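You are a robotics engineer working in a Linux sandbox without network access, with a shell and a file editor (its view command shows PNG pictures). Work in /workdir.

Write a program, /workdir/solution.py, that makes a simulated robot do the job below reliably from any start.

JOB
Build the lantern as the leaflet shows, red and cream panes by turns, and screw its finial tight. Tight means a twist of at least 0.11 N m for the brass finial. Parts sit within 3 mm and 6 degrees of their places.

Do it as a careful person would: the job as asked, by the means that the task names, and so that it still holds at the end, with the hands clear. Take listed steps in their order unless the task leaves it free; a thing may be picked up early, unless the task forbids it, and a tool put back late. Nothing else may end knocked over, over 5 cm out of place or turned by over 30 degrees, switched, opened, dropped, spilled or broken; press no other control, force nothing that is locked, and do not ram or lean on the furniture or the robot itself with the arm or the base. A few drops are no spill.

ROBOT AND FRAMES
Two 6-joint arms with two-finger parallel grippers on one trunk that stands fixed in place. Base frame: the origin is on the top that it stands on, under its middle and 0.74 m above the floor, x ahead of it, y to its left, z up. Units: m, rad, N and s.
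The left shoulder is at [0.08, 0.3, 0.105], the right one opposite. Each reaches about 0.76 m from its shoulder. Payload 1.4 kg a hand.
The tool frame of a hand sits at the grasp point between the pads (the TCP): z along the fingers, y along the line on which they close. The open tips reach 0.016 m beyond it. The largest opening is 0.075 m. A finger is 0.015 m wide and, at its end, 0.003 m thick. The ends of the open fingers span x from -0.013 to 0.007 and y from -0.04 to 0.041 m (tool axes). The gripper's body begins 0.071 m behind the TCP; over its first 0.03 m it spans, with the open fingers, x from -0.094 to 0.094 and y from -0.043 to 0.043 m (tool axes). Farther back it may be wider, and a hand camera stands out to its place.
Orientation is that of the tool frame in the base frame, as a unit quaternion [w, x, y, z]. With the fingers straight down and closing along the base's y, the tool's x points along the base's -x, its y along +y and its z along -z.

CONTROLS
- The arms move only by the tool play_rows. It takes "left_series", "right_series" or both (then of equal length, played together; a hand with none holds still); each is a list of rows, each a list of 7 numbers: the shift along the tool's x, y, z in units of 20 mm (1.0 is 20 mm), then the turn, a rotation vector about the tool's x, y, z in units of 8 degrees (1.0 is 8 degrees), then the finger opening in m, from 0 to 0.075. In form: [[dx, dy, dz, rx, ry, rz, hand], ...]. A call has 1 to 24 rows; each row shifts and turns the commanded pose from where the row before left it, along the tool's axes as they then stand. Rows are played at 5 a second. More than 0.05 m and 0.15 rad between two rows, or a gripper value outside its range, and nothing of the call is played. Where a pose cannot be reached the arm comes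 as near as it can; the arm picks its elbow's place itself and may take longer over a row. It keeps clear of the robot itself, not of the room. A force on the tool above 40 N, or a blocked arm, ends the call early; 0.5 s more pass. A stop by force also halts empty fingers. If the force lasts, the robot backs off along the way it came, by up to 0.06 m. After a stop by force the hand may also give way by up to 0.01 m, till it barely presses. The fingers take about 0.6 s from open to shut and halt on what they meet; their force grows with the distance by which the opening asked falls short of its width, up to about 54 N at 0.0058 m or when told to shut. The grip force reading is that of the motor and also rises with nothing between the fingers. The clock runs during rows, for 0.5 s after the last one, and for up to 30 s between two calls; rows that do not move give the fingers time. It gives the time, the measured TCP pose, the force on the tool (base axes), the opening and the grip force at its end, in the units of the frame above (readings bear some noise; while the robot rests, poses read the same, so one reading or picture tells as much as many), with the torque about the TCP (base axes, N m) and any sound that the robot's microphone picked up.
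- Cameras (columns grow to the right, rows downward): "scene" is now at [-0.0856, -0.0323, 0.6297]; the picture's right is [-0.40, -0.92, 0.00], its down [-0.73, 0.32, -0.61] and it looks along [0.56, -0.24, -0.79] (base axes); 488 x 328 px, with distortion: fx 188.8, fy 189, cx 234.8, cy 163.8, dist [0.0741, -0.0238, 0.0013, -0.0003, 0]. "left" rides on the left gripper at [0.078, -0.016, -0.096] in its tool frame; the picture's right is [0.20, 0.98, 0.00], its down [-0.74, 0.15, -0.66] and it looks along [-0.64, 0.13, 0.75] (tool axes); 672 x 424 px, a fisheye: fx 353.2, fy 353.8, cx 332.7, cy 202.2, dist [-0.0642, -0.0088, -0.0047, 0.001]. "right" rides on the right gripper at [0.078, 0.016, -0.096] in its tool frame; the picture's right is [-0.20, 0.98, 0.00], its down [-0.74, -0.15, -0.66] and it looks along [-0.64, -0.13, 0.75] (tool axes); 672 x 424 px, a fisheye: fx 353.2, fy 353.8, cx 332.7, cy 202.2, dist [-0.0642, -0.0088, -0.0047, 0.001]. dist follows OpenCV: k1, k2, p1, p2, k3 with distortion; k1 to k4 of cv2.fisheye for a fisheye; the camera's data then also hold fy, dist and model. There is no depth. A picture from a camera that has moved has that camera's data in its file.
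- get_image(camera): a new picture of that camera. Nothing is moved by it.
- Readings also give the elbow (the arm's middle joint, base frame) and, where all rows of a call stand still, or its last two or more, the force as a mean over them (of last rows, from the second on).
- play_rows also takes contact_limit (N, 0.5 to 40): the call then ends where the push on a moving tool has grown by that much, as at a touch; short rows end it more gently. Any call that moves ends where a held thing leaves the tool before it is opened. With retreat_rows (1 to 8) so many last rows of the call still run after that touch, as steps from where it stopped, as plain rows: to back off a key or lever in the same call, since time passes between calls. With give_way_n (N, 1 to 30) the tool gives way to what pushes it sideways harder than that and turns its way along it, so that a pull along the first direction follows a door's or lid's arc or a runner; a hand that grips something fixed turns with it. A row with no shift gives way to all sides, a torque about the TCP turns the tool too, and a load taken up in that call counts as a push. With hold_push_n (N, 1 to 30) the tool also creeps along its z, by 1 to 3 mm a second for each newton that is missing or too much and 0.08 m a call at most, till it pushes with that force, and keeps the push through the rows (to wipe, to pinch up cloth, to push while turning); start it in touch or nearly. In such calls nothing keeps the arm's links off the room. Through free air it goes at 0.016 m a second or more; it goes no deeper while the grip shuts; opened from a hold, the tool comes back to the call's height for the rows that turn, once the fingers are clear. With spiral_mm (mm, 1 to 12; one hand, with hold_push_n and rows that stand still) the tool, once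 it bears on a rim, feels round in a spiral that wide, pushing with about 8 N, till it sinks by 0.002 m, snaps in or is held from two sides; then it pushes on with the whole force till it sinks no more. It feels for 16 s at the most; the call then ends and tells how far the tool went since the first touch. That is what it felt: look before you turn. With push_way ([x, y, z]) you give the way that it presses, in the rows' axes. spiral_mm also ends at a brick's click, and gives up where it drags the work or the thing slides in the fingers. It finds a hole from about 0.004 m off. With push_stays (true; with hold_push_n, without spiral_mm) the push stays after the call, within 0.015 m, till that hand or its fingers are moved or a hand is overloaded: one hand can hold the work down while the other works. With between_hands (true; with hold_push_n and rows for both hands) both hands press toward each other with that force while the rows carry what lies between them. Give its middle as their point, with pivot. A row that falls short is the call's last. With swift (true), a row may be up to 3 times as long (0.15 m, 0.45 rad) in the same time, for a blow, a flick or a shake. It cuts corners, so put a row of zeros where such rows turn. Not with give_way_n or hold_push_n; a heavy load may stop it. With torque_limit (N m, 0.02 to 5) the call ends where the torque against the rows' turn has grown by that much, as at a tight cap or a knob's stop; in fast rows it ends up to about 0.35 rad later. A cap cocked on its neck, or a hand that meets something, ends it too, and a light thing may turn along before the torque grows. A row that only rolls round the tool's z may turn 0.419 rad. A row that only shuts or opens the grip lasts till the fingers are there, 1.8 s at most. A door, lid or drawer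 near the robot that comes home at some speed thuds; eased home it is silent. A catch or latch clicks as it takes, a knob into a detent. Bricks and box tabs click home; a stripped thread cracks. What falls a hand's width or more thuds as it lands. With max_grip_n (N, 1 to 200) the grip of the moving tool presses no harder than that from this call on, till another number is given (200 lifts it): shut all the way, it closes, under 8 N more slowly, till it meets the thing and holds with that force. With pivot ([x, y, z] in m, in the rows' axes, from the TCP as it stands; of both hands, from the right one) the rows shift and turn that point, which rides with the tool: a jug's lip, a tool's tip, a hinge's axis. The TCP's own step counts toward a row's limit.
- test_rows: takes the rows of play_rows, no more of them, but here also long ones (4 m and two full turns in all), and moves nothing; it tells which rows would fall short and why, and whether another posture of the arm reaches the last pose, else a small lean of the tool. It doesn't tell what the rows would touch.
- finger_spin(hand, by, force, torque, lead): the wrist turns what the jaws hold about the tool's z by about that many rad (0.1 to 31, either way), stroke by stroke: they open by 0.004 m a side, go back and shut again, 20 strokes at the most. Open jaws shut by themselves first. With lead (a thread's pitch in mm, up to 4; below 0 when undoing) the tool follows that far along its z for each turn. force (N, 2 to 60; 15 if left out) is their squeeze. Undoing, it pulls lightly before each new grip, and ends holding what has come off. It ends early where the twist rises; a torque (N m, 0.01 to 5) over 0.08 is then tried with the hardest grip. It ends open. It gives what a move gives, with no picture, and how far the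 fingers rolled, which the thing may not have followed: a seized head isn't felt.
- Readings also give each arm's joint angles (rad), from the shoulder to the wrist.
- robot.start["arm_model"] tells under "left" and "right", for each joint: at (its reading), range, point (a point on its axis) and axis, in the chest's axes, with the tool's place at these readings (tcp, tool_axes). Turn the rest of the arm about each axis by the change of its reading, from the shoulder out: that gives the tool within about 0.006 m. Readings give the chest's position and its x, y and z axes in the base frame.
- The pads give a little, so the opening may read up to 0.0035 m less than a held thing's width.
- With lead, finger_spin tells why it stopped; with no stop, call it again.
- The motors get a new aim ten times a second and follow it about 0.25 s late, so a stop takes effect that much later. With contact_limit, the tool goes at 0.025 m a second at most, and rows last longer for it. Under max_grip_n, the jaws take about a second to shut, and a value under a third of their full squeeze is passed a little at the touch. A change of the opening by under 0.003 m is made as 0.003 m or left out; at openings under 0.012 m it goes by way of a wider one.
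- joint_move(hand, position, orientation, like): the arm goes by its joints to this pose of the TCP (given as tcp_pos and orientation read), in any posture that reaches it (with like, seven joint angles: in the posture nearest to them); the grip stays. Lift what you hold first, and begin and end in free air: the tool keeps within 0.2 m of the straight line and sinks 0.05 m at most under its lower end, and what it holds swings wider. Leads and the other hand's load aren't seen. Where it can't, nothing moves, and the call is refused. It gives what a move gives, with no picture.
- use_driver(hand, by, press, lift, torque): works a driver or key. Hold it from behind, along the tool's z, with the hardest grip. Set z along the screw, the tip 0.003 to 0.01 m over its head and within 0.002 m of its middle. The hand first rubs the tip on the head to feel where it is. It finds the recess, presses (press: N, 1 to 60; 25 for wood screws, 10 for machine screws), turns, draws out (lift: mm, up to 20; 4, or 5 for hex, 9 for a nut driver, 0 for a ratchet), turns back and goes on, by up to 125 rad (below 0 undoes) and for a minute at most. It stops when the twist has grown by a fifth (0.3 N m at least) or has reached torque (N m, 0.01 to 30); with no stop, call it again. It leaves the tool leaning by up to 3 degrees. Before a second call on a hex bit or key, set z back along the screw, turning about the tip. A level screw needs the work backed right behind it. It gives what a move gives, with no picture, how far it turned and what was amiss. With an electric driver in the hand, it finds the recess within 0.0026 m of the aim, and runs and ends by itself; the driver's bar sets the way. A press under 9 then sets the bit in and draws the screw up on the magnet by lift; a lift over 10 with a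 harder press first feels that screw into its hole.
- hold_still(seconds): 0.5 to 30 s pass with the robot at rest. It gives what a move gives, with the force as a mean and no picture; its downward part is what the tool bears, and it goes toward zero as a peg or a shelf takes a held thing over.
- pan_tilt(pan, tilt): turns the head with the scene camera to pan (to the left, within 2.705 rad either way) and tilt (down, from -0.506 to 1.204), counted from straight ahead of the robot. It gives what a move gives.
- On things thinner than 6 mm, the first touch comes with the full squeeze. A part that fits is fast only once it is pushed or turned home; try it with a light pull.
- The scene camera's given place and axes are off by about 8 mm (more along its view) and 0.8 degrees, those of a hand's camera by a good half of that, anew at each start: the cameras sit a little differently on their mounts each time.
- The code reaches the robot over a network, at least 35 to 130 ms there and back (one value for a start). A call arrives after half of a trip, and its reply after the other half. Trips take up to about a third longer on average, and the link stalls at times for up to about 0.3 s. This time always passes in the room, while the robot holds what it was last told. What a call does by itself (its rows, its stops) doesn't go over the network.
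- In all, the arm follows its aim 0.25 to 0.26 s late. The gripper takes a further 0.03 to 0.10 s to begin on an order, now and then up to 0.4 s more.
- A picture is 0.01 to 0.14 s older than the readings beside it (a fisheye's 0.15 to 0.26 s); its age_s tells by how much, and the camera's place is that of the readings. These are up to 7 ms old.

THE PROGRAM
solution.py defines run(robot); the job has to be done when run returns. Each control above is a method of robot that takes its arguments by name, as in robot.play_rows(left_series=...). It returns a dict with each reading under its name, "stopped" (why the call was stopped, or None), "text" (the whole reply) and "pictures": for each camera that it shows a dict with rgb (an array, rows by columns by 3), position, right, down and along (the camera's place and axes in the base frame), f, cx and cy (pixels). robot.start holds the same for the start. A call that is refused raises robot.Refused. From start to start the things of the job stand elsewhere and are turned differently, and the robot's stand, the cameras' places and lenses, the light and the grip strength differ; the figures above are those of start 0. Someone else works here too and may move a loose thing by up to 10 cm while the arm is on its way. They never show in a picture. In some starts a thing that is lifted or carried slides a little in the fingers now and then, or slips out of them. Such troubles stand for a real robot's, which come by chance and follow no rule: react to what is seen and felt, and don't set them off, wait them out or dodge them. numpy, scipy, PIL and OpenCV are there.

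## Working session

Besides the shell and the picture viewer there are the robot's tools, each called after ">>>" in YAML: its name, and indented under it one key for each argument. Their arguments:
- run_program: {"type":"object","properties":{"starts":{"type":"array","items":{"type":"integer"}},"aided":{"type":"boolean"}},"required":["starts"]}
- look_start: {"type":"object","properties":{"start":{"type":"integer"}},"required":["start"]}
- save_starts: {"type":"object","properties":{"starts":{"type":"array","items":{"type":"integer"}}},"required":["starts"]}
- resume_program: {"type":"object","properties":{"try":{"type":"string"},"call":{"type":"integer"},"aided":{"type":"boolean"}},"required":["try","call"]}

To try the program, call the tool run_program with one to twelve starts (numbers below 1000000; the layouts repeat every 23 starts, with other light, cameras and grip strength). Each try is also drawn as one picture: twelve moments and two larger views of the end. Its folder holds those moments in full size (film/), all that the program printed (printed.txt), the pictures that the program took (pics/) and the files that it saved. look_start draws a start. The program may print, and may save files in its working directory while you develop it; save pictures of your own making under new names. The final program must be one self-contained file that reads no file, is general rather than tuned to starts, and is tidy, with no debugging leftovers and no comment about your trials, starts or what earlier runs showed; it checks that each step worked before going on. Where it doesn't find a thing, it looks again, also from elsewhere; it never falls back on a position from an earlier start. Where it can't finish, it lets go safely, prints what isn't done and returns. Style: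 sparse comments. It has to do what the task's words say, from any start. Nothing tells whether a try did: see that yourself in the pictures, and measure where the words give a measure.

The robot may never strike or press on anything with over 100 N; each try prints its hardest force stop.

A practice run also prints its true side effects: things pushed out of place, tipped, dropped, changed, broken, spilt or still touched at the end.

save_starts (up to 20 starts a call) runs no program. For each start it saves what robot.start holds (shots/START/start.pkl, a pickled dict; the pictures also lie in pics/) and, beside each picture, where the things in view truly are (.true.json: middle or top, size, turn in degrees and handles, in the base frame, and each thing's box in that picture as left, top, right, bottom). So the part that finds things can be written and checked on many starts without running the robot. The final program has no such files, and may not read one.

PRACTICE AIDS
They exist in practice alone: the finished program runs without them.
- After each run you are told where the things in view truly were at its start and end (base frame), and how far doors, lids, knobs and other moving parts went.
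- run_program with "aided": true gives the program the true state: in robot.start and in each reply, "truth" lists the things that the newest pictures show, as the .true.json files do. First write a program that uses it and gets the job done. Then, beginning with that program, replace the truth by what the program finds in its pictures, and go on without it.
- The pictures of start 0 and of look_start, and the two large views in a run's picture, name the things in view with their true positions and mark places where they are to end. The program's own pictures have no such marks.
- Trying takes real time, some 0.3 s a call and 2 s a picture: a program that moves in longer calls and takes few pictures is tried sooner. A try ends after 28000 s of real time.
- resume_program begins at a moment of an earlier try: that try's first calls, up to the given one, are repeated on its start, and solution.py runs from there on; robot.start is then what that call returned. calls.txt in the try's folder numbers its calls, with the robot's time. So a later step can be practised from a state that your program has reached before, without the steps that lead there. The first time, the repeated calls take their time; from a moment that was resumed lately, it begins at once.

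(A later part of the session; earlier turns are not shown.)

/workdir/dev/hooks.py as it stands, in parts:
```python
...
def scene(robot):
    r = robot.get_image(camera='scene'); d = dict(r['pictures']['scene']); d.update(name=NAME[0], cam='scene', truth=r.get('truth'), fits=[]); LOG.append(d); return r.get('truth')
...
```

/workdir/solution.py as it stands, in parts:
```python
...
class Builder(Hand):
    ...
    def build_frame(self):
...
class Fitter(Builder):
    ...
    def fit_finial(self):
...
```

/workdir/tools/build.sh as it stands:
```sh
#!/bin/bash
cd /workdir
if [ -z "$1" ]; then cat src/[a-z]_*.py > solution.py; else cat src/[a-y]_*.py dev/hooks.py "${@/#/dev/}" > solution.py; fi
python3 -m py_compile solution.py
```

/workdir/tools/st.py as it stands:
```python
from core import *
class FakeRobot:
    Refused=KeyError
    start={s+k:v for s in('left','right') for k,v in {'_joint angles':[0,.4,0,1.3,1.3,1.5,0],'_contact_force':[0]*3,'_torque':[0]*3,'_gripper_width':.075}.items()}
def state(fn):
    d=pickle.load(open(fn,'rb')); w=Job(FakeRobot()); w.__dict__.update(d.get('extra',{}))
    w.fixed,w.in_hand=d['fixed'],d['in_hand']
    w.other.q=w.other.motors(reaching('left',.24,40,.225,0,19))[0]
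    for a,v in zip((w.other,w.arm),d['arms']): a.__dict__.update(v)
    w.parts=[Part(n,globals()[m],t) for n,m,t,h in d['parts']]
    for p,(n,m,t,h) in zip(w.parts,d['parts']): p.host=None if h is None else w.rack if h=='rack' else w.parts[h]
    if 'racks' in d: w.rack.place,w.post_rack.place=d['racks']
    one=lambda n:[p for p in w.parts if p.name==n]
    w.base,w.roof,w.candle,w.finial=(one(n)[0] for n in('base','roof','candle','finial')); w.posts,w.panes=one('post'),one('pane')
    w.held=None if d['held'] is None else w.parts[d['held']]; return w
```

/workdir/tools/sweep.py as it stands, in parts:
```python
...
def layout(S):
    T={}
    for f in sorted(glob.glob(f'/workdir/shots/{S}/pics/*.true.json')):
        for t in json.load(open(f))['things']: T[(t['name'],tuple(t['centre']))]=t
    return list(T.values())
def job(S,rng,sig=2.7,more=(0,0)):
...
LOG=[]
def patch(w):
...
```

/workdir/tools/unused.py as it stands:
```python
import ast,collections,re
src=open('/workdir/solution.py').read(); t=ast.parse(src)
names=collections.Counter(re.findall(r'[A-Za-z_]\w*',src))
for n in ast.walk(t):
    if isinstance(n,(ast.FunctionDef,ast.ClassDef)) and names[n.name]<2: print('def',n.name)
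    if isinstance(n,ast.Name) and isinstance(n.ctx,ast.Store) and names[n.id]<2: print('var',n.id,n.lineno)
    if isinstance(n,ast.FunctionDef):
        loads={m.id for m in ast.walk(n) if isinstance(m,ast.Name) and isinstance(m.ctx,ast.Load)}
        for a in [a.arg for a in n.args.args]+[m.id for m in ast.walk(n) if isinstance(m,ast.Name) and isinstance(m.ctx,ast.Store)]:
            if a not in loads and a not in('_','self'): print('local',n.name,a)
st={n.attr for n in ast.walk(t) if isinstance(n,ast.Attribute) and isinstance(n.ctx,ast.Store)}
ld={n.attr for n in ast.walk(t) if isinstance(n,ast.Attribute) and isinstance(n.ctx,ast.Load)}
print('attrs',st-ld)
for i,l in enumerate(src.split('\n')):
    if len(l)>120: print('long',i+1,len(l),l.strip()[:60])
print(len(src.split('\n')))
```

```bash
cd /workdir; tools/build.sh; cp -r src src_076; cd tools; python3 unused.py; cd ..; awk 'length>120' solution.py | wc -l; grep -n "open(\|pickle\|truth" solution.py; grep -n "print(" solution.py; grep -n "#" solution.py | grep -v "# ---" | cut -c1-160; head -20 solution.py; cat /tmp/sw3.py | head -40
```

```text
def run
attrs set()
2901
0
2861:                print(f"Setback: {mishap}.")
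2887:            print("The lantern is built and its finial is tight.")
2889:            print("Not done: the finial is tight, but the frame isn't seen to stand upright.")
2891:            print("Not done:", *(f"{count} x {name} not fitted," for name, count in loose.items()), "finial not tight.")
2893:            print("Not done: the parts were not all found, so nothing is built.")
179:# Pictures are balanced to give the table this colour. Materials then go by the log of red over green,
180:# the log of green over blue, and the brightness.
273:# Colour steps across an edge, seen from its inner side to its outer side.
445:# A model's pose in the base frame, what the edges tell about it (own axes), the share of marks met and their number.
608:# A finger in the tool's axes: z, then the x of its slanted edge and its thickness.
776:# What differs from the readings, with its usual value and its spread.
1228:    # The row fits nearly as well when it is off by one pane.
1398:# The robot keeps the flanks of its hand this far off its own shoulder.
1925:# How a part is gripped and seated. holds are (cost, tool pose) choices, turns the motions that leave the part the same,
1926:# depth how far it goes into its seat, and play how far off it may land there, across the fingers and along them.
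1947:# Grasps that only serve to put a part down another way.
1964:# A flat pane can only be taken by its edges, and topples if it is stood up so; the left hand takes it over instead.
2297:            # A pane that still rocks would fall against the side of its slot.
2323:            # A pane topples unless it is let go within a degree or two of upright.
2459:            # The left arm will reach for the roof from its side.
"""Builds the table lantern: candle, six posts, red panes, cream panes, roof, finial.

The right hand does the work. Every part is placed by fitting a model of it to
pictures, since the arm's own readings are off by several millimetres and degrees.
"""
import collections
import contextlib
import copy
import functools
import itertools

import cv2
import numpy as np
from scipy.ndimage import gaussian_filter, map_coordinates
from scipy.optimize import least_squares
from scipy.spatial.transform import Rotation

MM = 1e-3
DEG = np.pi / 180
X, Y, Z = np.eye(3)
import sys; sys.path.insert(0,'/workdir/tools')
import sweep as SW
from st import *
import time
for seed in range(int(sys.argv[1]),int(sys.argv[2])):
    S=[0,2,3,5,7,8,11,14,15,16,17,24,27][seed%13]; rng=np.random.default_rng(seed); SW.LOG.clear(); t0=time.time()
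    w=SW.job(S,rng); SW.patch(w); w.candle.leave(pose(Z*FLOOR),w.base); w.base.leave(w.handy_place())
    for k,p in enumerate(w.posts): p.leave(socket_place(k),w.base)
    for k,p in enumerate(w.panes): p.leave(slot_place(k),w.base)
    w.roof.leave(pose(Z*ROOF_Z),w.base); w.arm.q=w.arm.motors(reaching('right',.25,bearing_from('right',w.base.pose[:3,3])/DEG,.26,0,20))[0]
    sd=w.set_down
    def set_down(t): SW.LOG.append('set %s'%(t[:2,3]-w.base.pose[:2,3]).round(2)); sd(t)
    w.set_down=set_down
    try: w.fit_finial(); r='ok'
    except Trouble as e: r='FAIL %s'%e
    print(seed,'S',S,r,SW.LOG,'%.0fs'%(time.time()-t0),flush=True)
```

>>> save_starts:
  starts: [124,125,126,132,133,134,135,137,136,144,117,127,128,119]

```text
shots/124: start.pkl, pics/000_scene.true.json, pics/000_right.true.json, pics/000_left.true.json
shots/125: start.pkl, pics/000_scene.true.json, pics/000_right.true.json, pics/000_left.true.json
start 126: the simulator could not run this start; take another
start 132: the simulator could not run this start; take another
start 133: the simulator could not run this start; take another
start 134: the simulator could not run this start; take another
start 135: the simulator could not run this start; take another
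start 137: the simulator could not run this start; take another
shots/136: start.pkl, pics/000_scene.true.json, pics/000_right.true.json, pics/000_left.true.json
start 144: the simulator could not run this start; take another
shots/117: start.pkl, pics/000_scene.true.json, pics/000_right.true.json, pics/000_left.true.json
start 127: the simulator could not run this start; take another
start 128: the simulator could not run this start; take another
start 119: the simulator could not run this start; take another
```

>>> save_starts:
  starts: [167,190,213,236,259,282,156,157,158,160,149,155]

```text
start 167: the simulator could not run this start; take another
start 190: the simulator could not run this start; take another
shots/213: start.pkl, pics/000_scene.true.json, pics/000_right.true.json, pics/000_left.true.json
shots/236: start.pkl, pics/000_scene.true.json, pics/000_right.true.json, pics/000_left.true.json
start 259: the simulator could not run this start; take another
start 282: the simulator could not run this start; take another
shots/156: start.pkl, pics/000_scene.true.json, pics/000_right.true.json, pics/000_left.true.json
shots/157: start.pkl, pics/000_scene.true.json, pics/000_right.true.json, pics/000_left.true.json
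start 158: the simulator could not run this start; take another
start 160: the simulator could not run this start; take another
shots/149: start.pkl, pics/000_scene.true.json, pics/000_right.true.json, pics/000_left.true.json
start 155: the simulator could not run this start; take another
```

```bash
cd /workdir; ls shots | sort -n | tr '\n' ' '; echo; ls runs | grep -o "start[0-9]*" | sort -u | sed 's/start//' | sort -n | tr '\n' ' '
```

```text
0 2 3 5 7 8 11 14 15 16 17 24 27 46 48 49 50 51 53 54 55 61 64 65 66 68 71 72 73 74 76 77 79 84 89 93 94 95 96 97 99 106 107 108 115 117 124 125 136 149 156 157 213 236 
0 2 3 5 7 8 11 14 15 16 17 24 27 34 38 46 48 49 50 51 53 54 55 61 64 65 66 68 71 72 73 79 82 89 93 94 96 104 108 112 
```

```bash
cd /workdir; cat tools/sweep.py | head -90; python3 - <<'EOF'
import cv2,glob,numpy as np
ims=[]
for S in (136,213,124,125,149,156):
    f=glob.glob(f'/workdir/shots/{S}/pics/*scene.png')[0]; im=cv2.imread(f).copy(); cv2.putText(im,str(S),(3,14),0,.5,(0,255,255),1); ims.append(cv2.resize(im,(488,328)))
cv2.imwrite('/tmp/v5.png',np.vstack([np.hstack(ims[i:i+3]) for i in (0,3)]))
EOF
```

```text
from st import *
import json,time,glob
def layout(S):
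    T={}
    for f in sorted(glob.glob(f'/workdir/shots/{S}/pics/*.true.json')):
        for t in json.load(open(f))['things']: T[(t['name'],tuple(t['centre']))]=t
    return list(T.values())
def job(S,rng,sig=2.7,more=(0,0)):
    w=state('/workdir/runs/049_start50/state_c43.pkl'); T=layout(S)
    one=lambda n:[t for t in T if t['name']==n]
    ps=np.array([t['centre'] for t in T if t['name'].endswith('silk pane')]); po=np.array([t['centre'] for t in T if t['name']=='lantern post'])
    dy=ps[0,1]+.382; dx=-.05 if dy<-.12 else 0
    posts=flat(.23+dx,.023+dy,0); panes=flat(.3395+dx,-.382+dy,0)
    ex=rng.normal(0,.008); S_=pose((ex+more[0],more[1],0))
    posts,panes=S_@posts,S_@panes
    w.post_rack.leave(posts); w.rack.leave(panes)
    for p,t in zip(w.posts,sorted(POST_PLACES,key=lambda t:t[:2,3]@(0.3,1))): p.leave(posts@t)
    leaflet = pose(X * (w.panes[-1].pose[0, 3] + 0.062), rot(Y * 15 * DEG))
    w.fixed = [moved_solid(POST_RACK.solids[-1], posts), moved_solid(PANE_RACK.solids[-1], panes),
                      box_solid((0, -1, -0.1), (0.3, 1, 0.5), leaflet),
                      box_solid((0.12, posts[1, 3] + 0.1, 0), (1, 1, 0.07)),
                      box_solid((-0.075, -0.045, 0), (0.015, 0.045, 0.7))]
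    for p,n in((w.base,'lantern base'),(w.roof,'lantern roof'),(w.candle,'electric candle')):
        t=one(n)[0]; p.leave(S_@flat(*t['centre'][:2],t['yaw']*DEG))
    t=one('brass finial')[0]
    w.finial.leave(S_@(lying(FINIAL,t['centre'],rng.uniform(0,6.3) if rng.random()<.7 else t['yaw']*DEG) if t['tilt']>45 else flat(*t['centre'][:2],0)))
    for a in (w.arm,w.other):
        a.errors=USUAL.copy(); a.errors[3:6]=np.clip(rng.normal(0,sig,3),-5.5,5.5)*DEG; a.errors[1:3]=rng.normal(0,.5,2)*DEG; a.doubt=0
    w.other.doubt=.04
    w.arm.q=w.arm.motors(reaching('right',.25,10,.205,0,15))[0]
    return w
LOG=[]
def patch(w):
    def travel(tool):
        path=w.way_to(tool)
        if not path: raise Trouble('no free way (%s spare %.3f)'%(w.held and w.held.name,w.arm.motors(tool)[1]))
        w.arm.q=path[-1]
    def at(tool): w.arm.q=w.arm.motors(tool)[0]
    def take(part,g,grasp):
        w.planned_hold=g; g=inv(part.pose)@w.leaned(part)@g; w.grasp=grasp; w.arm.opening=grasp.opening
        travel(way_out(w.arm,part.pose@g)[-1]); tool=part.pose@g
        sp=w.arm.motors(tool)[1]
        if sp<.02: LOG.append('%s tight %.3f'%(part.name,sp))
        if grasp is not GRASPS[part.name]: LOG.append('MAKESHIFT %s w%.0f'%(part.name,grasp.width*1e3))
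        w.held=part; w.in_hand=squeezed(inv(tool)@part.pose,part.name=='pane'); w.arm.opening=0; at(shifted(tool,Z*(grasp.depth+.006)))
    def let_go(t,host=None):
        tool=t@inv(w.in_hand); w.arm.opening=w.grasp.opening-.004; w.held.leave(t if host is None else inv(host.pose)@t,host); w.held=None; at(way_out(w.arm,tool)[-1])
    def set_down(t):
        travel(shifted(t@inv(w.in_hand),Z*.018)); let_go(t)
    def put(seat,host):
        w.look=lambda h:(None,0.0)
        part=w.held
        turn=w.reach(part,w.grasp).turn(placed(seat,host),inv(w.in_hand))[1]
        if turn is None: raise Trouble('awry '+part.name)
        ts,aside=seat@turn,.008*Z
        if host is w.base and (part.name == "pane" or part.name == "post" and len(w.racked()) < 6):
            aside = 0.032 * unit(host.pose[:3, :3] @ seat[:3, 3] * [1, 1, 0]) + 0.002 * Z
        travel(eased(w.arm,w.over(ts,host,.005,aside)))
        sp=min(w.arm.motors(w.over(ts,host,h))[1] for h in(.006,-w.grasp.depth))
        if sp<.02: LOG.append('put %s tight %.3f'%(part.name,sp))
        let_go(placed(ts,host),host)
    def straighten():
        w.arm.opening=.032
        for p in w.panes: travel(way_out(w.arm,p.pose@w.best_hold(p,p.pose))[-1])
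    def steady():
        w.arm.opening=OPEN
        travel(reaching("right", 0.25, bearing_from("right", w.base.pose[:3, 3]) / DEG - 55, 0.2, 0, 15))
        with w.left_hand() as arm:
            arm.doubt=0; ways=ways_to_pinch(Room(arm,w.solids(*w.built()),None,OPEN),w.roof.pose); arm.opening=OPEN
            if not ways: raise Trouble('no pinch')
            *way,pinch=ways[0][1]; LOG.append('pinch %.0f/%.0f'%(ways[0][0]*1e3,length((way[0]-pinch)[:3,3])*1e3))
            for b in way: travel(b)
            arm.opening=.005; at(pinch); arm.width=.005
        w.left_holds=w.roof
    def screw():
        w.arm.opening=.042; travel(w.round_finial(30))
        for z in (THREAD,0):
            w.finial.leave(pose(Z*(HUB_TOP+z)),w.roof); room=w.room(w.finial)
            s=[w.arm.motors(w.round_finial(y)) for y in range(-42,55,8)]
            sp,c=min(x[1] for x in s),min(room.clearance(x[0]) for x in s)
            if sp<.02 or c<.002: LOG.append('stroke spare %.3f clear %.4f'%(sp,c))
    w.travel,w.take,w.set_down,w.put,w.straighten_panes,w.steady_roof,w.screw_finial=travel,take,set_down,put,straighten,steady,screw
    w.open_to=lambda o:setattr(w.arm,'opening',o); w.see=lambda *a:None; w.see_lantern=lambda p:None; w.check_roof=lambda:None; w.arm.picture=lambda *a:None
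    w.withdraw_left=lambda:None
if __name__=='__main__':
    for seed in range(int(sys.argv[1]),int(sys.argv[2])):
        S=[0,2,3,5,7,8,11,14,15,16,17,24,27][seed%13]; rng=np.random.default_rng(seed); LOG.clear(); t0=time.time()
        w=job(S,rng); patch(w)
        try: w.build_frame(); w.fit_finial(); r='ok'
        except Trouble as e: r='FAIL %s built %d'%(e,len(w.built()))
```

View /tmp/v5.png

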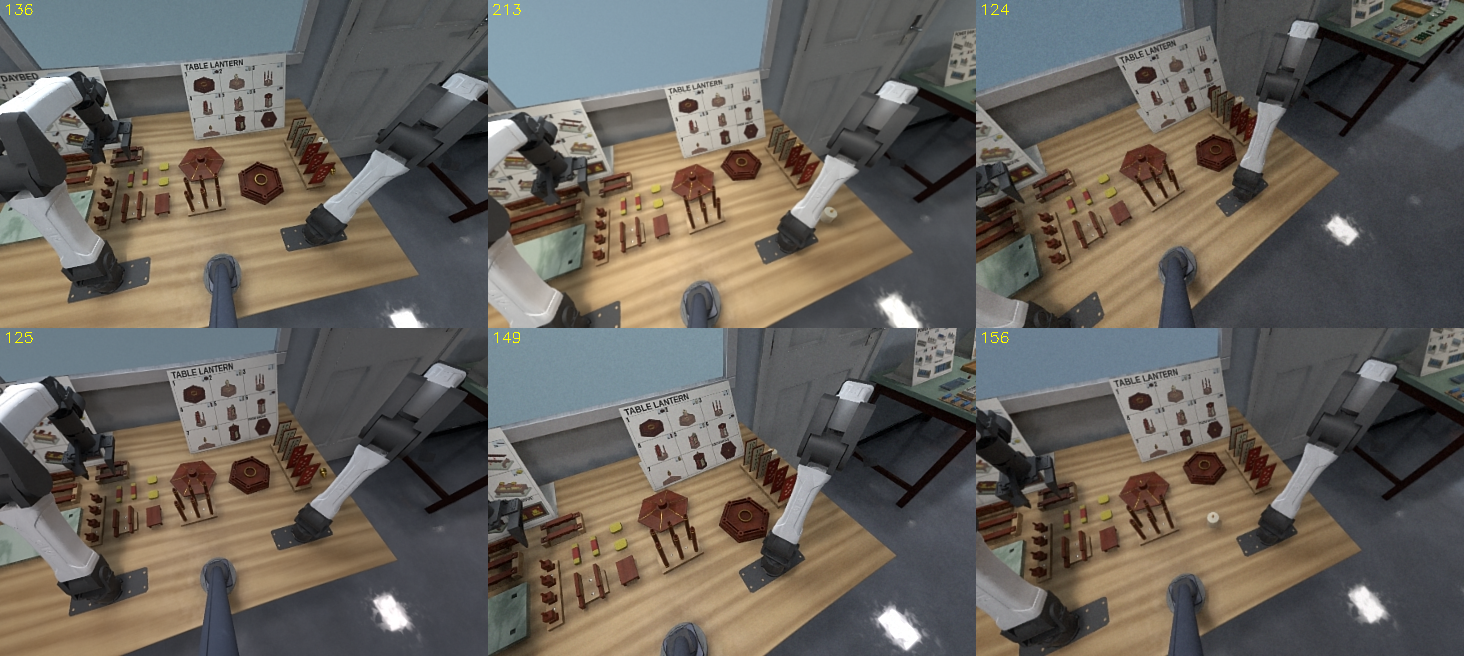

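```bash
cd /workdir; cat > /tmp/sw4.py <<'EOF'
import sys; sys.path.insert(0,'/workdir/tools')
import sweep as SW
from st import *
import time
S=int(sys.argv[1])
print([(t['name'],t['centre'],t['tilt']) for t in SW.layout(S) if t['name'] in('lantern base','lantern roof','electric candle','brass finial')])
for seed in range(3):
    rng=np.random.default_rng(seed); SW.LOG.clear(); t0=time.time()
    try:
        w=SW.job(S,rng); SW.patch(w); w.build_frame(); w.fit_finial(); r='ok'
    except Trouble as e: r='FAIL %s'%e
    except Exception as e: r='ERR %r'%e
    print(seed,'S',S,r,SW.LOG,'%.0fs'%(time.time()-t0),flush=True)
EOF
(timeout 240 python3 /tmp/sw4.py 136 > /tmp/o1 2>&1 &) ; timeout 240 python3 /tmp/sw4.py 213 > /tmp/o2 2>&1; sleep 3; cat /tmp/o1 /tmp/o2; cat src/[a-z]_*.py | cmp - solution.py && echo final
```

```text
[('lantern base', [0.273, -0.187, 0.016], 0), ('electric candle', [0.398, -0.486, 0.033], 0), ('lantern roof', [0.4, 0.021, 0.034], 0), ('brass finial', [0.267, -0.471, 0.012], 90)]
0 S 136 ok ['pinch 18/112'] 98s
1 S 136 ok ['pinch 23/112'] 100s
[('lantern base', [0.407, -0.298, 0.016], 0), ('electric candle', [0.083, -0.471, 0.033], 0), ('lantern roof', [0.392, -0.078, 0.034], 0), ('brass finial', [0.398, -0.599, 0.012], 90)]
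0 S 213 ok ['MAKESHIFT finial w25', 'pinch 46/112'] 93s
1 S 213 ok ['MAKESHIFT finial w25', 'pinch 46/112'] 95s
final
```

>>> run_program:
  starts: [136,213,124,125,149,156,157,117,106,115]

```text
start 136: the program ran to its end; ended at 3031 s after 2094 calls; force stops 0; side effects: none; picture: runs/078_start136/film.png
truly, at the start (base frame, m): lantern base middle [0.273, -0.187, 0.016], turned 175.0 degrees; electric candle middle [0.398, -0.486, 0.033], turned -58.0 degrees; lantern post middle [0.207, 0.069, 0.075], turned -90.0 degrees; red silk pane middle [0.227, -0.382, 0.069], turned -90.0 degrees; lantern post middle [0.207, 0.023, 0.075], turned -90.0 degrees; cream silk pane middle [0.362, -0.382, 0.069], turned -90.0 degrees; lantern post middle [0.207, -0.023, 0.075], turned -90.0 degrees; red silk pane middle [0.272, -0.382, 0.069], turned -90.0 degrees; lantern post middle [0.253, 0.069, 0.075], turned -90.0 degrees; cream silk pane middle [0.407, -0.382, 0.069], turned -90.0 degrees; lantern post middle [0.253, 0.023, 0.075], turned -90.0 degrees; red silk pane middle [0.317, -0.382, 0.069], turned -90.0 degrees; lantern post middle [0.253, -0.023, 0.075], turned -90.0 degrees; cream silk pane middle [0.452, -0.382, 0.069], turned -90.0 degrees; lantern roof middle [0.4, 0.021, 0.034], turned -91.0 degrees; brass finial middle [0.267, -0.471, 0.012], turned -108.0 degrees
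truly, at the end (base frame, m): lantern base middle [0.315, -0.188, 0.016], turned -155.0 degrees; electric candle middle [0.315, -0.188, 0.051], turned 11.0 degrees; lantern post middle [0.256, -0.146, 0.092], turned -126.0 degrees; red silk pane middle [0.279, -0.238, 0.084], turned -35.0 degrees; lantern post middle [0.321, -0.116, 0.092], turned -160.0 degrees; cream silk pane middle [0.253, -0.182, 0.084], turned 85.0 degrees; red silk pane middle [0.289, -0.131, 0.084], turned 24.0 degrees; lantern post middle [0.25, -0.218, 0.092], turned -124.0 degrees; cream silk pane middle [0.341, -0.245, 0.084], turned 24.0 degrees; lantern post middle [0.308, -0.26, 0.092], turned -151.0 degrees; red silk pane middle [0.377, -0.194, 0.084], turned 85.0 degrees; lantern post middle [0.374, -0.23, 0.092], turned -154.0 degrees; lantern roof middle [0.315, -0.188, 0.187], turned -96.0 degrees; brass finial middle [0.315, -0.188, 0.232], turned -179.0 degrees; model leg middle [0.319, 0.348, 0.033], turned -90.0 degrees; model leg middle [0.271, 0.348, 0.033], turned -90.0 degrees
Setback: the roof doesn't go in.
Setback: something is in the hand's way.
Setback: the post lies awry in the fingers.
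Setback: the roof is not where it was.
Setback: something is in the hand's way.
The lantern is built and its finial is tight.

start 213: the program ran to its end; ended at 1892 s after 1033 calls; force stops 0; side effects: none; picture: runs/078_start213/film.png
truly, at the start (base frame, m): lantern base middle [0.407, -0.298, 0.016], turned 13.0 degrees; electric candle middle [0.083, -0.471, 0.033], turned -59.0 degrees; lantern post middle [0.207, -0.031, 0.075], turned -90.0 degrees; red silk pane middle [0.227, -0.482, 0.069], turned -90.0 degrees; lantern post middle [0.207, -0.077, 0.075], turned -90.0 degrees; cream silk pane middle [0.362, -0.482, 0.069], turned -90.0 degrees; lantern post middle [0.207, -0.123, 0.075], turned -90.0 degrees; red silk pane middle [0.272, -0.482, 0.069], turned -90.0 degrees; lantern post middle [0.253, -0.031, 0.075], turned -90.0 degrees; cream silk pane middle [0.407, -0.482, 0.069], turned -90.0 degrees; lantern post middle [0.253, -0.077, 0.075], turned -90.0 degrees; red silk pane middle [0.317, -0.482, 0.069], turned -90.0 degrees; lantern post middle [0.253, -0.123, 0.075], turned -90.0 degrees; cream silk pane middle [0.452, -0.482, 0.069], turned -90.0 degrees; lantern roof middle [0.392, -0.078, 0.034], turned -84.0 degrees; brass finial middle [0.398, -0.599, 0.012], turned -79.0 degrees
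truly, at the end (base frame, m): lantern base middle [0.32, -0.306, 0.016], turned 0.0 degrees; electric candle middle [0.32, -0.306, 0.051], turned 33.0 degrees; lantern post middle [0.284, -0.244, 0.092], turned -135.0 degrees; red silk pane middle [0.266, -0.275, 0.084], turned 59.0 degrees; lantern post middle [0.357, -0.244, 0.092], turned -132.0 degrees; cream silk pane middle [0.266, -0.336, 0.084], turned -61.0 degrees; red silk pane middle [0.32, -0.369, 0.084], turned -1.0 degrees; lantern post middle [0.248, -0.306, 0.092], turned -137.0 degrees; cream silk pane middle [0.32, -0.244, 0.084], turned 0.0 degrees; lantern post middle [0.284, -0.368, 0.092], turned -132.0 degrees; lantern post middle [0.356, -0.369, 0.092], turned -134.0 degrees; cream silk pane middle [0.374, -0.338, 0.084], turned 60.0 degrees; lantern roof middle [0.32, -0.307, 0.187], turned -121.0 degrees; brass finial middle [0.32, -0.307, 0.232], turned 156.0 degrees; model leg middle [0.319, 0.248, 0.033], turned -90.0 degrees; model leg middle [0.271, 0.248, 0.033], turned -90.0 degrees
Setback: something is in the hand's way.
The lantern is built and its finial is tight.

start 124: the program ran to its end; ended at 1687 s after 972 calls; force stops 0; side effects: none; picture: runs/078_start124/film.png
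truly, at the start (base frame, m): lantern base middle [0.26, -0.334, 0.016], turned 90.0 degrees; electric candle middle [0.414, -0.599, 0.033], turned 24.0 degrees; lantern post middle [0.207, -0.031, 0.075], turned -90.0 degrees; red silk pane middle [0.227, -0.482, 0.069], turned -90.0 degrees; lantern post middle [0.207, -0.077, 0.075], turned -90.0 degrees; cream silk pane middle [0.362, -0.482, 0.069], turned -90.0 degrees; lantern post middle [0.207, -0.123, 0.075], turned -90.0 degrees; red silk pane middle [0.272, -0.482, 0.069], turned -90.0 degrees; lantern post middle [0.253, -0.031, 0.075], turned -90.0 degrees; cream silk pane middle [0.407, -0.482, 0.069], turned -90.0 degrees; lantern post middle [0.253, -0.077, 0.075], turned -90.0 degrees; red silk pane middle [0.317, -0.482, 0.069], turned -90.0 degrees; lantern post middle [0.253, -0.123, 0.075], turned -90.0 degrees; cream silk pane middle [0.452, -0.482, 0.069], turned -90.0 degrees; lantern roof middle [0.387, -0.08, 0.034], turned -101.0 degrees; brass finial middle [0.328, -0.586, 0.012], turned -70.0 degrees
truly, at the end (base frame, m): lantern base middle [0.337, -0.313, 0.016], turned 117.0 degrees; electric candle middle [0.337, -0.313, 0.051], turned 51.0 degrees; lantern post middle [0.298, -0.374, 0.092], turned -163.0 degrees; red silk pane middle [0.281, -0.342, 0.084], turned -63.0 degrees; lantern post middle [0.37, -0.378, 0.092], turned 177.0 degrees; cream silk pane middle [0.284, -0.279, 0.084], turned 57.0 degrees; red silk pane middle [0.339, -0.251, 0.084], turned -3.0 degrees; lantern post middle [0.265, -0.31, 0.092], turned -154.0 degrees; cream silk pane middle [0.333, -0.375, 0.084], turned -3.0 degrees; lantern post middle [0.304, -0.249, 0.092], turned -109.0 degrees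; red silk pane middle [0.389, -0.348, 0.084], turned 58.0 degrees; lantern post middle [0.375, -0.253, 0.092], turned -108.0 degrees; lantern roof middle [0.336, -0.314, 0.187], turned -123.0 degrees; brass finial middle [0.336, -0.314, 0.232], turned 152.0 degrees; model leg middle [0.319, 0.248, 0.033], turned -90.0 degrees; model leg middle [0.367, 0.248, 0.033], turned -90.0 degrees
The lantern is built and its finial is tight.

start 125: the program ran to its end; ended at 1781 s after 1064 calls; force stops 0; side effects: none; picture: runs/078_start125/film.png
truly, at the start (base frame, m): lantern base middle [0.335, -0.208, 0.016], turned -84.0 degrees; electric candle middle [0.137, -0.457, 0.033], turned 115.0 degrees; lantern post middle [0.207, 0.069, 0.075], turned -90.0 degrees; red silk pane middle [0.227, -0.382, 0.069], turned -90.0 degrees; lantern post middle [0.207, 0.023, 0.075], turned -90.0 degrees; cream silk pane middle [0.362, -0.382, 0.069], turned -90.0 degrees; lantern post middle [0.207, -0.023, 0.075], turned -90.0 degrees; red silk pane middle [0.272, -0.382, 0.069], turned -90.0 degrees; lantern post middle [0.253, 0.069, 0.075], turned -90.0 degrees; cream silk pane middle [0.407, -0.383, 0.069], turned -90.0 degrees; lantern post middle [0.253, 0.023, 0.075], turned -90.0 degrees; red silk pane middle [0.317, -0.382, 0.069], turned -90.0 degrees; lantern post middle [0.253, -0.023, 0.075], turned -90.0 degrees; cream silk pane middle [0.452, -0.382, 0.069], turned -90.0 degrees; lantern roof middle [0.376, 0.011, 0.034], turned -94.0 degrees; brass finial middle [0.254, -0.489, 0.012], turned -108.0 degrees
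truly, at the end (base frame, m): lantern base middle [0.324, -0.204, 0.016], turned -98.0 degrees; electric candle middle [0.323, -0.204, 0.051], turned -147.0 degrees; lantern post middle [0.267, -0.16, 0.092], turned -129.0 degrees; red silk pane middle [0.262, -0.195, 0.084], turned 82.0 degrees; lantern post middle [0.334, -0.133, 0.092], turned -130.0 degrees; cream silk pane middle [0.284, -0.253, 0.084], turned -38.0 degrees; red silk pane middle [0.346, -0.262, 0.084], turned 22.0 degrees; lantern post middle [0.257, -0.231, 0.092], turned -129.0 degrees; cream silk pane middle [0.3, -0.147, 0.084], turned 21.0 degrees; lantern post middle [0.313, -0.276, 0.092], turned -156.0 degrees; red silk pane middle [0.363, -0.155, 0.084], turned -38.0 degrees; lantern post middle [0.38, -0.249, 0.092], turned -157.0 degrees; cream silk pane middle [0.385, -0.214, 0.084], turned 82.0 degrees; lantern roof middle [0.324, -0.205, 0.187], turned -98.0 degrees; brass finial middle [0.324, -0.205, 0.232], turned 179.0 degrees; model leg middle [0.319, 0.348, 0.033], turned -90.0 degrees
The lantern is built and its finial is tight.

start 149: the program ran to its end; ended at 1889 s after 1093 calls; force stops 0; side effects: none; picture: runs/078_start149/film.png
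truly, at the start (base frame, m): lantern base middle [0.232, -0.317, 0.016], turned -105.0 degrees; electric candle middle [0.437, -0.59, 0.033], turned -99.0 degrees; lantern post middle [0.207, -0.031, 0.075], turned -90.0 degrees; red silk pane middle [0.227, -0.482, 0.069], turned -90.0 degrees; lantern post middle [0.207, -0.077, 0.075], turned -90.0 degrees; cream silk pane middle [0.362, -0.482, 0.069], turned -90.0 degrees; lantern post middle [0.207, -0.123, 0.075], turned -90.0 degrees; red silk pane middle [0.272, -0.482, 0.069], turned -90.0 degrees; lantern post middle [0.253, -0.031, 0.075], turned -90.0 degrees; cream silk pane middle [0.407, -0.482, 0.069], turned -90.0 degrees; lantern post middle [0.253, -0.077, 0.075], turned -90.0 degrees; red silk pane middle [0.317, -0.482, 0.069], turned -90.0 degrees; lantern post middle [0.253, -0.123, 0.075], turned -90.0 degrees; cream silk pane middle [0.452, -0.482, 0.069], turned -90.0 degrees; lantern roof middle [0.401, -0.091, 0.034], turned -87.0 degrees; brass finial middle [0.241, -0.577, 0.012], turned 46.0 degrees
truly, at the end (base frame, m): lantern base middle [0.33, -0.306, 0.016], turned -122.0 degrees; electric candle middle [0.329, -0.305, 0.051], turned -129.0 degrees; lantern post middle [0.295, -0.242, 0.092], turned -136.0 degrees; red silk pane middle [0.277, -0.273, 0.084], turned 58.0 degrees; lantern post middle [0.368, -0.244, 0.092], turned -153.0 degrees; cream silk pane middle [0.274, -0.334, 0.084], turned -62.0 degrees; red silk pane middle [0.327, -0.368, 0.084], turned -2.0 degrees; lantern post middle [0.258, -0.303, 0.092], turned -152.0 degrees; cream silk pane middle [0.331, -0.243, 0.084], turned -2.0 degrees; lantern post middle [0.292, -0.367, 0.092], turned -179.0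 degrees; lantern post middle [0.363, -0.369, 0.092], turned -137.0 degrees; cream silk pane middle [0.382, -0.339, 0.084], turned 58.0 degrees; lantern roof middle [0.33, -0.306, 0.187], turned -122.0 degrees; brass finial middle [0.33, -0.305, 0.232], turned -159.0 degrees; model leg middle [0.271, 0.248, 0.033], turned -90.0 degrees; model leg middle [0.319, 0.248, 0.033], turned -90.0 degrees
Setback: the roof is not where it was.
The lantern is built and its finial is tight.

start 156: the program ran to its end; ended at 1701 s after 953 calls; force stops 0; side effects: none; picture: runs/078_start156/film.png
truly, at the start (base frame, m): lantern base middle [0.408, -0.223, 0.016], turned 122.0 degrees; electric candle middle [0.171, -0.154, 0.033], turned -121.0 degrees; lantern post middle [0.207, 0.069, 0.075], turned -90.0 degrees; red silk pane middle [0.227, -0.382, 0.069], turned -90.0 degrees; lantern post middle [0.207, 0.023, 0.075], turned -90.0 degrees; cream silk pane middle [0.362, -0.382, 0.069], turned -90.0 degrees; lantern post middle [0.207, -0.023, 0.075], turned -90.0 degrees; red silk pane middle [0.272, -0.382, 0.069], turned -90.0 degrees; lantern post middle [0.253, 0.069, 0.075], turned -90.0 degrees; cream silk pane middle [0.411, -0.382, 0.069], turned -90.0 degrees; lantern post middle [0.253, 0.023, 0.075], turned -90.0 degrees; red silk pane middle [0.317, -0.382, 0.069], turned -90.0 degrees; lantern post middle [0.253, -0.023, 0.075], turned -90.0 degrees; cream silk pane middle [0.452, -0.382, 0.069], turned -90.0 degrees; lantern roof middle [0.391, 0.025, 0.034], turned -97.0 degrees; brass finial middle [0.413, -0.463, 0.012], turned -106.0 degrees
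truly, at the end (base frame, m): lantern base middle [0.321, -0.2, 0.016], turned 141.0 degrees; electric candle middle [0.321, -0.2, 0.051], turned -130.0 degrees; lantern post middle [0.309, -0.266, 0.092], turned -158.0 degrees; red silk pane middle [0.281, -0.246, 0.085], turned -39.0 degrees; lantern post middle [0.375, -0.235, 0.092], turned -141.0 degrees; cream silk pane middle [0.263, -0.189, 0.084], turned 81.0 degrees; lantern post middle [0.39, -0.169, 0.092], turned -143.0 degrees; red silk pane middle [0.298, -0.142, 0.084], turned 21.0 degrees; lantern post middle [0.251, -0.222, 0.092], turned -130.0 degrees; cream silk pane middle [0.344, -0.258, 0.084], turned 22.0 degrees; lantern post middle [0.265, -0.154, 0.092], turned -130.0 degrees; red silk pane middle [0.384, -0.203, 0.086], turned 81.0 degrees; lantern post middle [0.332, -0.129, 0.092], turned -129.0 degrees; cream silk pane middle [0.36, -0.15, 0.084], turned -39.0 degrees; lantern roof middle [0.309, -0.19, 0.195], turned -95.0 degrees; brass finial middle [0.463, -0.187, 0.012], turned 6.0 degrees
Setback: no free way for the hand.
Setback: the base is not to be seen.
Setback: the left hand gets no hold of the roof.
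Setback: the base is not to be seen.
Setback: the base is not to be seen.
Setback: the base is not to be seen.
Setback: the base is not to be seen.
Setback: the base is not to be seen.
Not done: 1 x finial not fitted, finial not tight.

start 157: the program ran to its end; ended at 2172 s after 1227 calls; force stops 0; side effects: none; picture: runs/078_start157/film.png
truly, at the start (base frame, m): lantern base middle [0.299, -0.224, 0.016], turned -118.0 degrees; electric candle middle [0.167, -0.474, 0.033], turned -177.0 degrees; lantern post middle [0.207, 0.069, 0.075], turned -90.0 degrees; red silk pane middle [0.227, -0.382, 0.069], turned -90.0 degrees; lantern post middle [0.207, 0.023, 0.075], turned -90.0 degrees; cream silk pane middle [0.362, -0.382, 0.069], turned -90.0 degrees; lantern post middle [0.207, -0.023, 0.075], turned -90.0 degrees; red silk pane middle [0.272, -0.382, 0.069], turned -90.0 degrees; lantern post middle [0.253, 0.069, 0.075], turned -90.0 degrees; cream silk pane middle [0.407, -0.382, 0.069], turned -90.0 degrees; lantern post middle [0.253, 0.023, 0.075], turned -90.0 degrees; red silk pane middle [0.317, -0.382, 0.069], turned -90.0 degrees; lantern post middle [0.253, -0.023, 0.075], turned -90.0 degrees; cream silk pane middle [0.452, -0.382, 0.069], turned -90.0 degrees; lantern roof middle [0.413, 0.023, 0.034], turned -84.0 degrees; brass finial middle [0.383, -0.502, 0.012], turned -79.0 degrees
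truly, at the end (base frame, m): lantern base middle [0.317, -0.194, 0.016], turned -96.0 degrees; electric candle middle [0.316, -0.195, 0.051], turned -79.0 degrees; lantern post middle [0.309, -0.266, 0.092], turned -153.0 degrees; red silk pane middle [0.255, -0.188, 0.084], turned 84.0 degrees; lantern post middle [0.375, -0.237, 0.092], turned -154.0 degrees; cream silk pane middle [0.28, -0.244, 0.084], turned -37.0 degrees; red silk pane middle [0.341, -0.252, 0.084], turned 24.0 degrees; lantern post middle [0.259, -0.152, 0.092], turned -110.0 degrees; cream silk pane middle [0.291, -0.138, 0.084], turned 24.0 degrees; lantern post middle [0.325, -0.123, 0.092], turned -129.0 degrees; lantern post middle [0.251, -0.223, 0.092], turned 83.0 degrees; cream silk pane middle [0.379, -0.202, 0.084], turned 84.0 degrees; lantern roof middle [0.317, -0.195, 0.187], turned -97.0 degrees; brass finial middle [0.317, -0.195, 0.232], turned -135.0 degrees; model leg middle [0.319, 0.348, 0.033], turned -90.0 degrees; model leg middle [0.367, 0.348, 0.033], turned -90.0 degrees
Setback: the post is not where it was.
The lantern is built and its finial is tight.

start 117: the program ran to its end; ended at 1746 s after 1049 calls; force stops 0; side effects: none; picture: runs/078_start117/film.png
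truly, at the start (base frame, m): lantern base middle [0.409, -0.203, 0.016], turned 83.0 degrees; electric candle middle [0.261, -0.203, 0.033], turned -155.0 degrees; lantern post middle [0.207, 0.069, 0.075], turned -90.0 degrees; red silk pane middle [0.227, -0.382, 0.069], turned -90.0 degrees; lantern post middle [0.207, 0.023, 0.075], turned -90.0 degrees; cream silk pane middle [0.362, -0.382, 0.069], turned -90.0 degrees; lantern post middle [0.207, -0.023, 0.075], turned -90.0 degrees; red silk pane middle [0.272, -0.382, 0.069], turned -90.0 degrees; lantern post middle [0.253, 0.069, 0.075], turned -90.0 degrees; cream silk pane middle [0.407, -0.382, 0.069], turned -90.0 degrees; lantern post middle [0.253, 0.023, 0.075], turned -90.0 degrees; red silk pane middle [0.317, -0.382, 0.069], turned -90.0 degrees; lantern post middle [0.253, -0.023, 0.075], turned -90.0 degrees; cream silk pane middle [0.452, -0.382, 0.069], turned -90.0 degrees; lantern roof middle [0.399, 0.027, 0.034], turned -99.0 degrees; model leg middle [0.367, 0.348, 0.033], turned -90.0 degrees
truly, at the end (base frame, m): lantern base middle [0.293, -0.201, 0.016], turned 83.0 degrees; electric candle middle [0.292, -0.201, 0.051], turned -177.0 degrees; lantern post middle [0.235, -0.158, 0.092], turned -143.0 degrees; red silk pane middle [0.23, -0.194, 0.084], turned 83.0 degrees; lantern post middle [0.301, -0.13, 0.092], turned -112.0 degrees; cream silk pane middle [0.255, -0.251, 0.084], turned -37.0 degrees; red silk pane middle [0.316, -0.259, 0.084], turned 23.0 degrees; lantern post middle [0.226, -0.229, 0.092], turned -128.0 degrees; cream silk pane middle [0.267, -0.144, 0.084], turned 23.0 degrees; lantern post middle [0.283, -0.273, 0.092], turned -138.0 degrees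; red silk pane middle [0.331, -0.152, 0.084], turned -37.0 degrees; lantern post middle [0.35, -0.245, 0.092], turned -139.0 degrees; cream silk pane middle [0.354, -0.209, 0.084], turned 83.0 degrees; lantern roof middle [0.292, -0.202, 0.187], turned -97.0 degrees; brass finial middle [0.292, -0.202, 0.232], turned -135.0 degrees; model leg middle [0.271, 0.348, 0.033], turned -90.0 degrees
The lantern is built and its finial is tight.

start 106: the program ran to its end; ended at 1841 s after 1049 calls; force stops 0; side effects: none; picture: runs/078_start106/film.png
truly, at the start (base frame, m): lantern base middle [0.279, -0.198, 0.016], turned 160.0 degrees; electric candle middle [0.438, -0.482, 0.033], turned -75.0 degrees; lantern post middle [0.207, 0.069, 0.075], turned -90.0 degrees; red silk pane middle [0.227, -0.382, 0.069], turned -90.0 degrees; lantern post middle [0.207, 0.023, 0.075], turned -90.0 degrees; cream silk pane middle [0.362, -0.382, 0.069], turned -90.0 degrees; lantern post middle [0.207, -0.023, 0.075], turned -90.0 degrees; red silk pane middle [0.272, -0.382, 0.069], turned -90.0 degrees; lantern post middle [0.253, 0.069, 0.075], turned -90.0 degrees; cream silk pane middle [0.411, -0.382, 0.069], turned -90.0 degrees; lantern post middle [0.253, 0.023, 0.075], turned -90.0 degrees; red silk pane middle [0.317, -0.382, 0.069], turned -90.0 degrees; lantern post middle [0.253, -0.023, 0.075], turned -90.0 degrees; cream silk pane middle [0.452, -0.382, 0.069], turned -90.0 degrees; lantern roof middle [0.394, 0.023, 0.034], turned -91.0 degrees; brass finial middle [0.276, -0.492, 0.012], turned -149.0 degrees
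truly, at the end (base frame, m): lantern base middle [0.316, -0.195, 0.016], turned 143.0 degrees; electric candle middle [0.316, -0.196, 0.051], turned -68.0 degrees; lantern post middle [0.259, -0.152, 0.092], turned -142.0 degrees; red silk pane middle [0.254, -0.188, 0.084], turned 83.0 degrees; lantern post middle [0.325, -0.124, 0.092], turned -129.0 degrees; cream silk pane middle [0.277, -0.245, 0.084], turned -38.0 degrees; red silk pane middle [0.339, -0.253, 0.084], turned 22.0 degrees; lantern post middle [0.249, -0.223, 0.092], turned -129.0 degrees; cream silk pane middle [0.291, -0.138, 0.084], turned 23.0 degrees; lantern post middle [0.306, -0.267, 0.092], turned -160.0 degrees; lantern post middle [0.373, -0.24, 0.092], turned -152.0 degrees; cream silk pane middle [0.377, -0.204, 0.084], turned 82.0 degrees; lantern roof middle [0.316, -0.196, 0.187], turned -98.0 degrees; brass finial middle [0.316, -0.196, 0.232], turned 176.0 degrees; model leg middle [0.271, 0.348, 0.033], turned -90.0 degrees; model leg middle [0.319, 0.348, 0.033], turned -90.0 degrees
The lantern is built and its finial is tight.

start 115: the program ran to its end; ended at 1930 s after 1064 calls; force stops 0; side effects: none; picture: runs/078_start115/film.png
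truly, at the start (base frame, m): lantern base middle [0.372, -0.174, 0.016], turned 179.0 degrees; electric candle middle [0.133, -0.448, 0.033], turned -54.0 degrees; lantern post middle [0.207, 0.069, 0.075], turned -90.0 degrees; red silk pane middle [0.227, -0.382, 0.069], turned -90.0 degrees; lantern post middle [0.207, 0.023, 0.075], turned -90.0 degrees; cream silk pane middle [0.362, -0.382, 0.069], turned -90.0 degrees; lantern post middle [0.207, -0.023, 0.075], turned -90.0 degrees; red silk pane middle [0.272, -0.382, 0.069], turned -90.0 degrees; lantern post middle [0.253, 0.069, 0.075], turned -90.0 degrees; cream silk pane middle [0.405, -0.382, 0.069], turned -90.0 degrees; lantern post middle [0.253, 0.023, 0.075], turned -90.0 degrees; red silk pane middle [0.317, -0.382, 0.069], turned -90.0 degrees; lantern post middle [0.253, -0.023, 0.075], turned -90.0 degrees; cream silk pane middle [0.452, -0.382, 0.069], turned -90.0 degrees; lantern roof middle [0.37, 0.024, 0.034], turned -95.0 degrees; brass finial middle [0.34, -0.464, 0.012], turned -85.0 degrees
truly, at the end (base frame, m): lantern base middle [0.328, -0.204, 0.016], turned -160.0 degrees; electric candle middle [0.327, -0.204, 0.051], turned 86.0 degrees; lantern post middle [0.272, -0.158, 0.092], turned -159.0 degrees; red silk pane middle [0.288, -0.252, 0.084], turned -40.0 degrees; lantern post middle [0.34, -0.133, 0.092], turned -131.0 degrees; cream silk pane middle [0.267, -0.193, 0.084], turned 80.0 degrees; red silk pane middle [0.306, -0.146, 0.084], turned 20.0 degrees; lantern post middle [0.26, -0.229, 0.092], turned -131.0 degrees; cream silk pane middle [0.349, -0.263, 0.084], turned 20.0 degrees; lantern post middle [0.316, -0.275, 0.092], turned -156.0 degrees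; red silk pane middle [0.389, -0.215, 0.084], turned 80.0 degrees; lantern post middle [0.383, -0.25, 0.092], turned -161.0 degrees; lantern roof middle [0.327, -0.204, 0.187], turned -100.0 degrees; brass finial middle [0.327, -0.204, 0.232], turned 175.0 degrees; model leg middle [0.319, 0.348, 0.033], turned -90.0 degrees; model leg middle [0.367, 0.348, 0.033], turned -90.0 degrees
The lantern is built and its finial is tight.
```

```bash
cd /workdir; ls runs/078_start156/film; python3 - <<'EOF'
import cv2
print(cv2.imread('/workdir/runs/078_start156/film.png').shape)
EOF
for s in 136 213 124 125 149 156 157 117 106 115; do echo "== $s"; cat runs/078_start$s/printed.txt; done
```

```text
00_0s.png
01_59s.png
02_108s.png
03_176s.png
04_256s.png
05_419s.png
06_574s.png
07_837s.png
08_978s.png
09_1219s.png
10_1439s.png
11_1701s.png
(1000, 1280, 3)
== 136
Setback: the roof doesn't go in.
Setback: something is in the hand's way.
Setback: the post lies awry in the fingers.
Setback: the roof is not where it was.
Setback: something is in the hand's way.
The lantern is built and its finial is tight.
== 213
Setback: something is in the hand's way.
The lantern is built and its finial is tight.
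== 124
The lantern is built and its finial is tight.
== 125
The lantern is built and its finial is tight.
== 149
Setback: the roof is not where it was.
The lantern is built and its finial is tight.
== 156
Setback: no free way for the hand.
Setback: the base is not to be seen.
Setback: the left hand gets no hold of the roof.
Setback: the base is not to be seen.
Setback: the base is not to be seen.
Setback: the base is not to be seen.
Setback: the base is not to be seen.
Setback: the base is not to be seen.
Not done: 1 x finial not fitted, finial not tight.
== 157
Setback: the post is not where it was.
The lantern is built and its finial is tight.
== 117
The lantern is built and its finial is tight.
== 106
The lantern is built and its finial is tight.
== 115
The lantern is built and its finial is tight.
```

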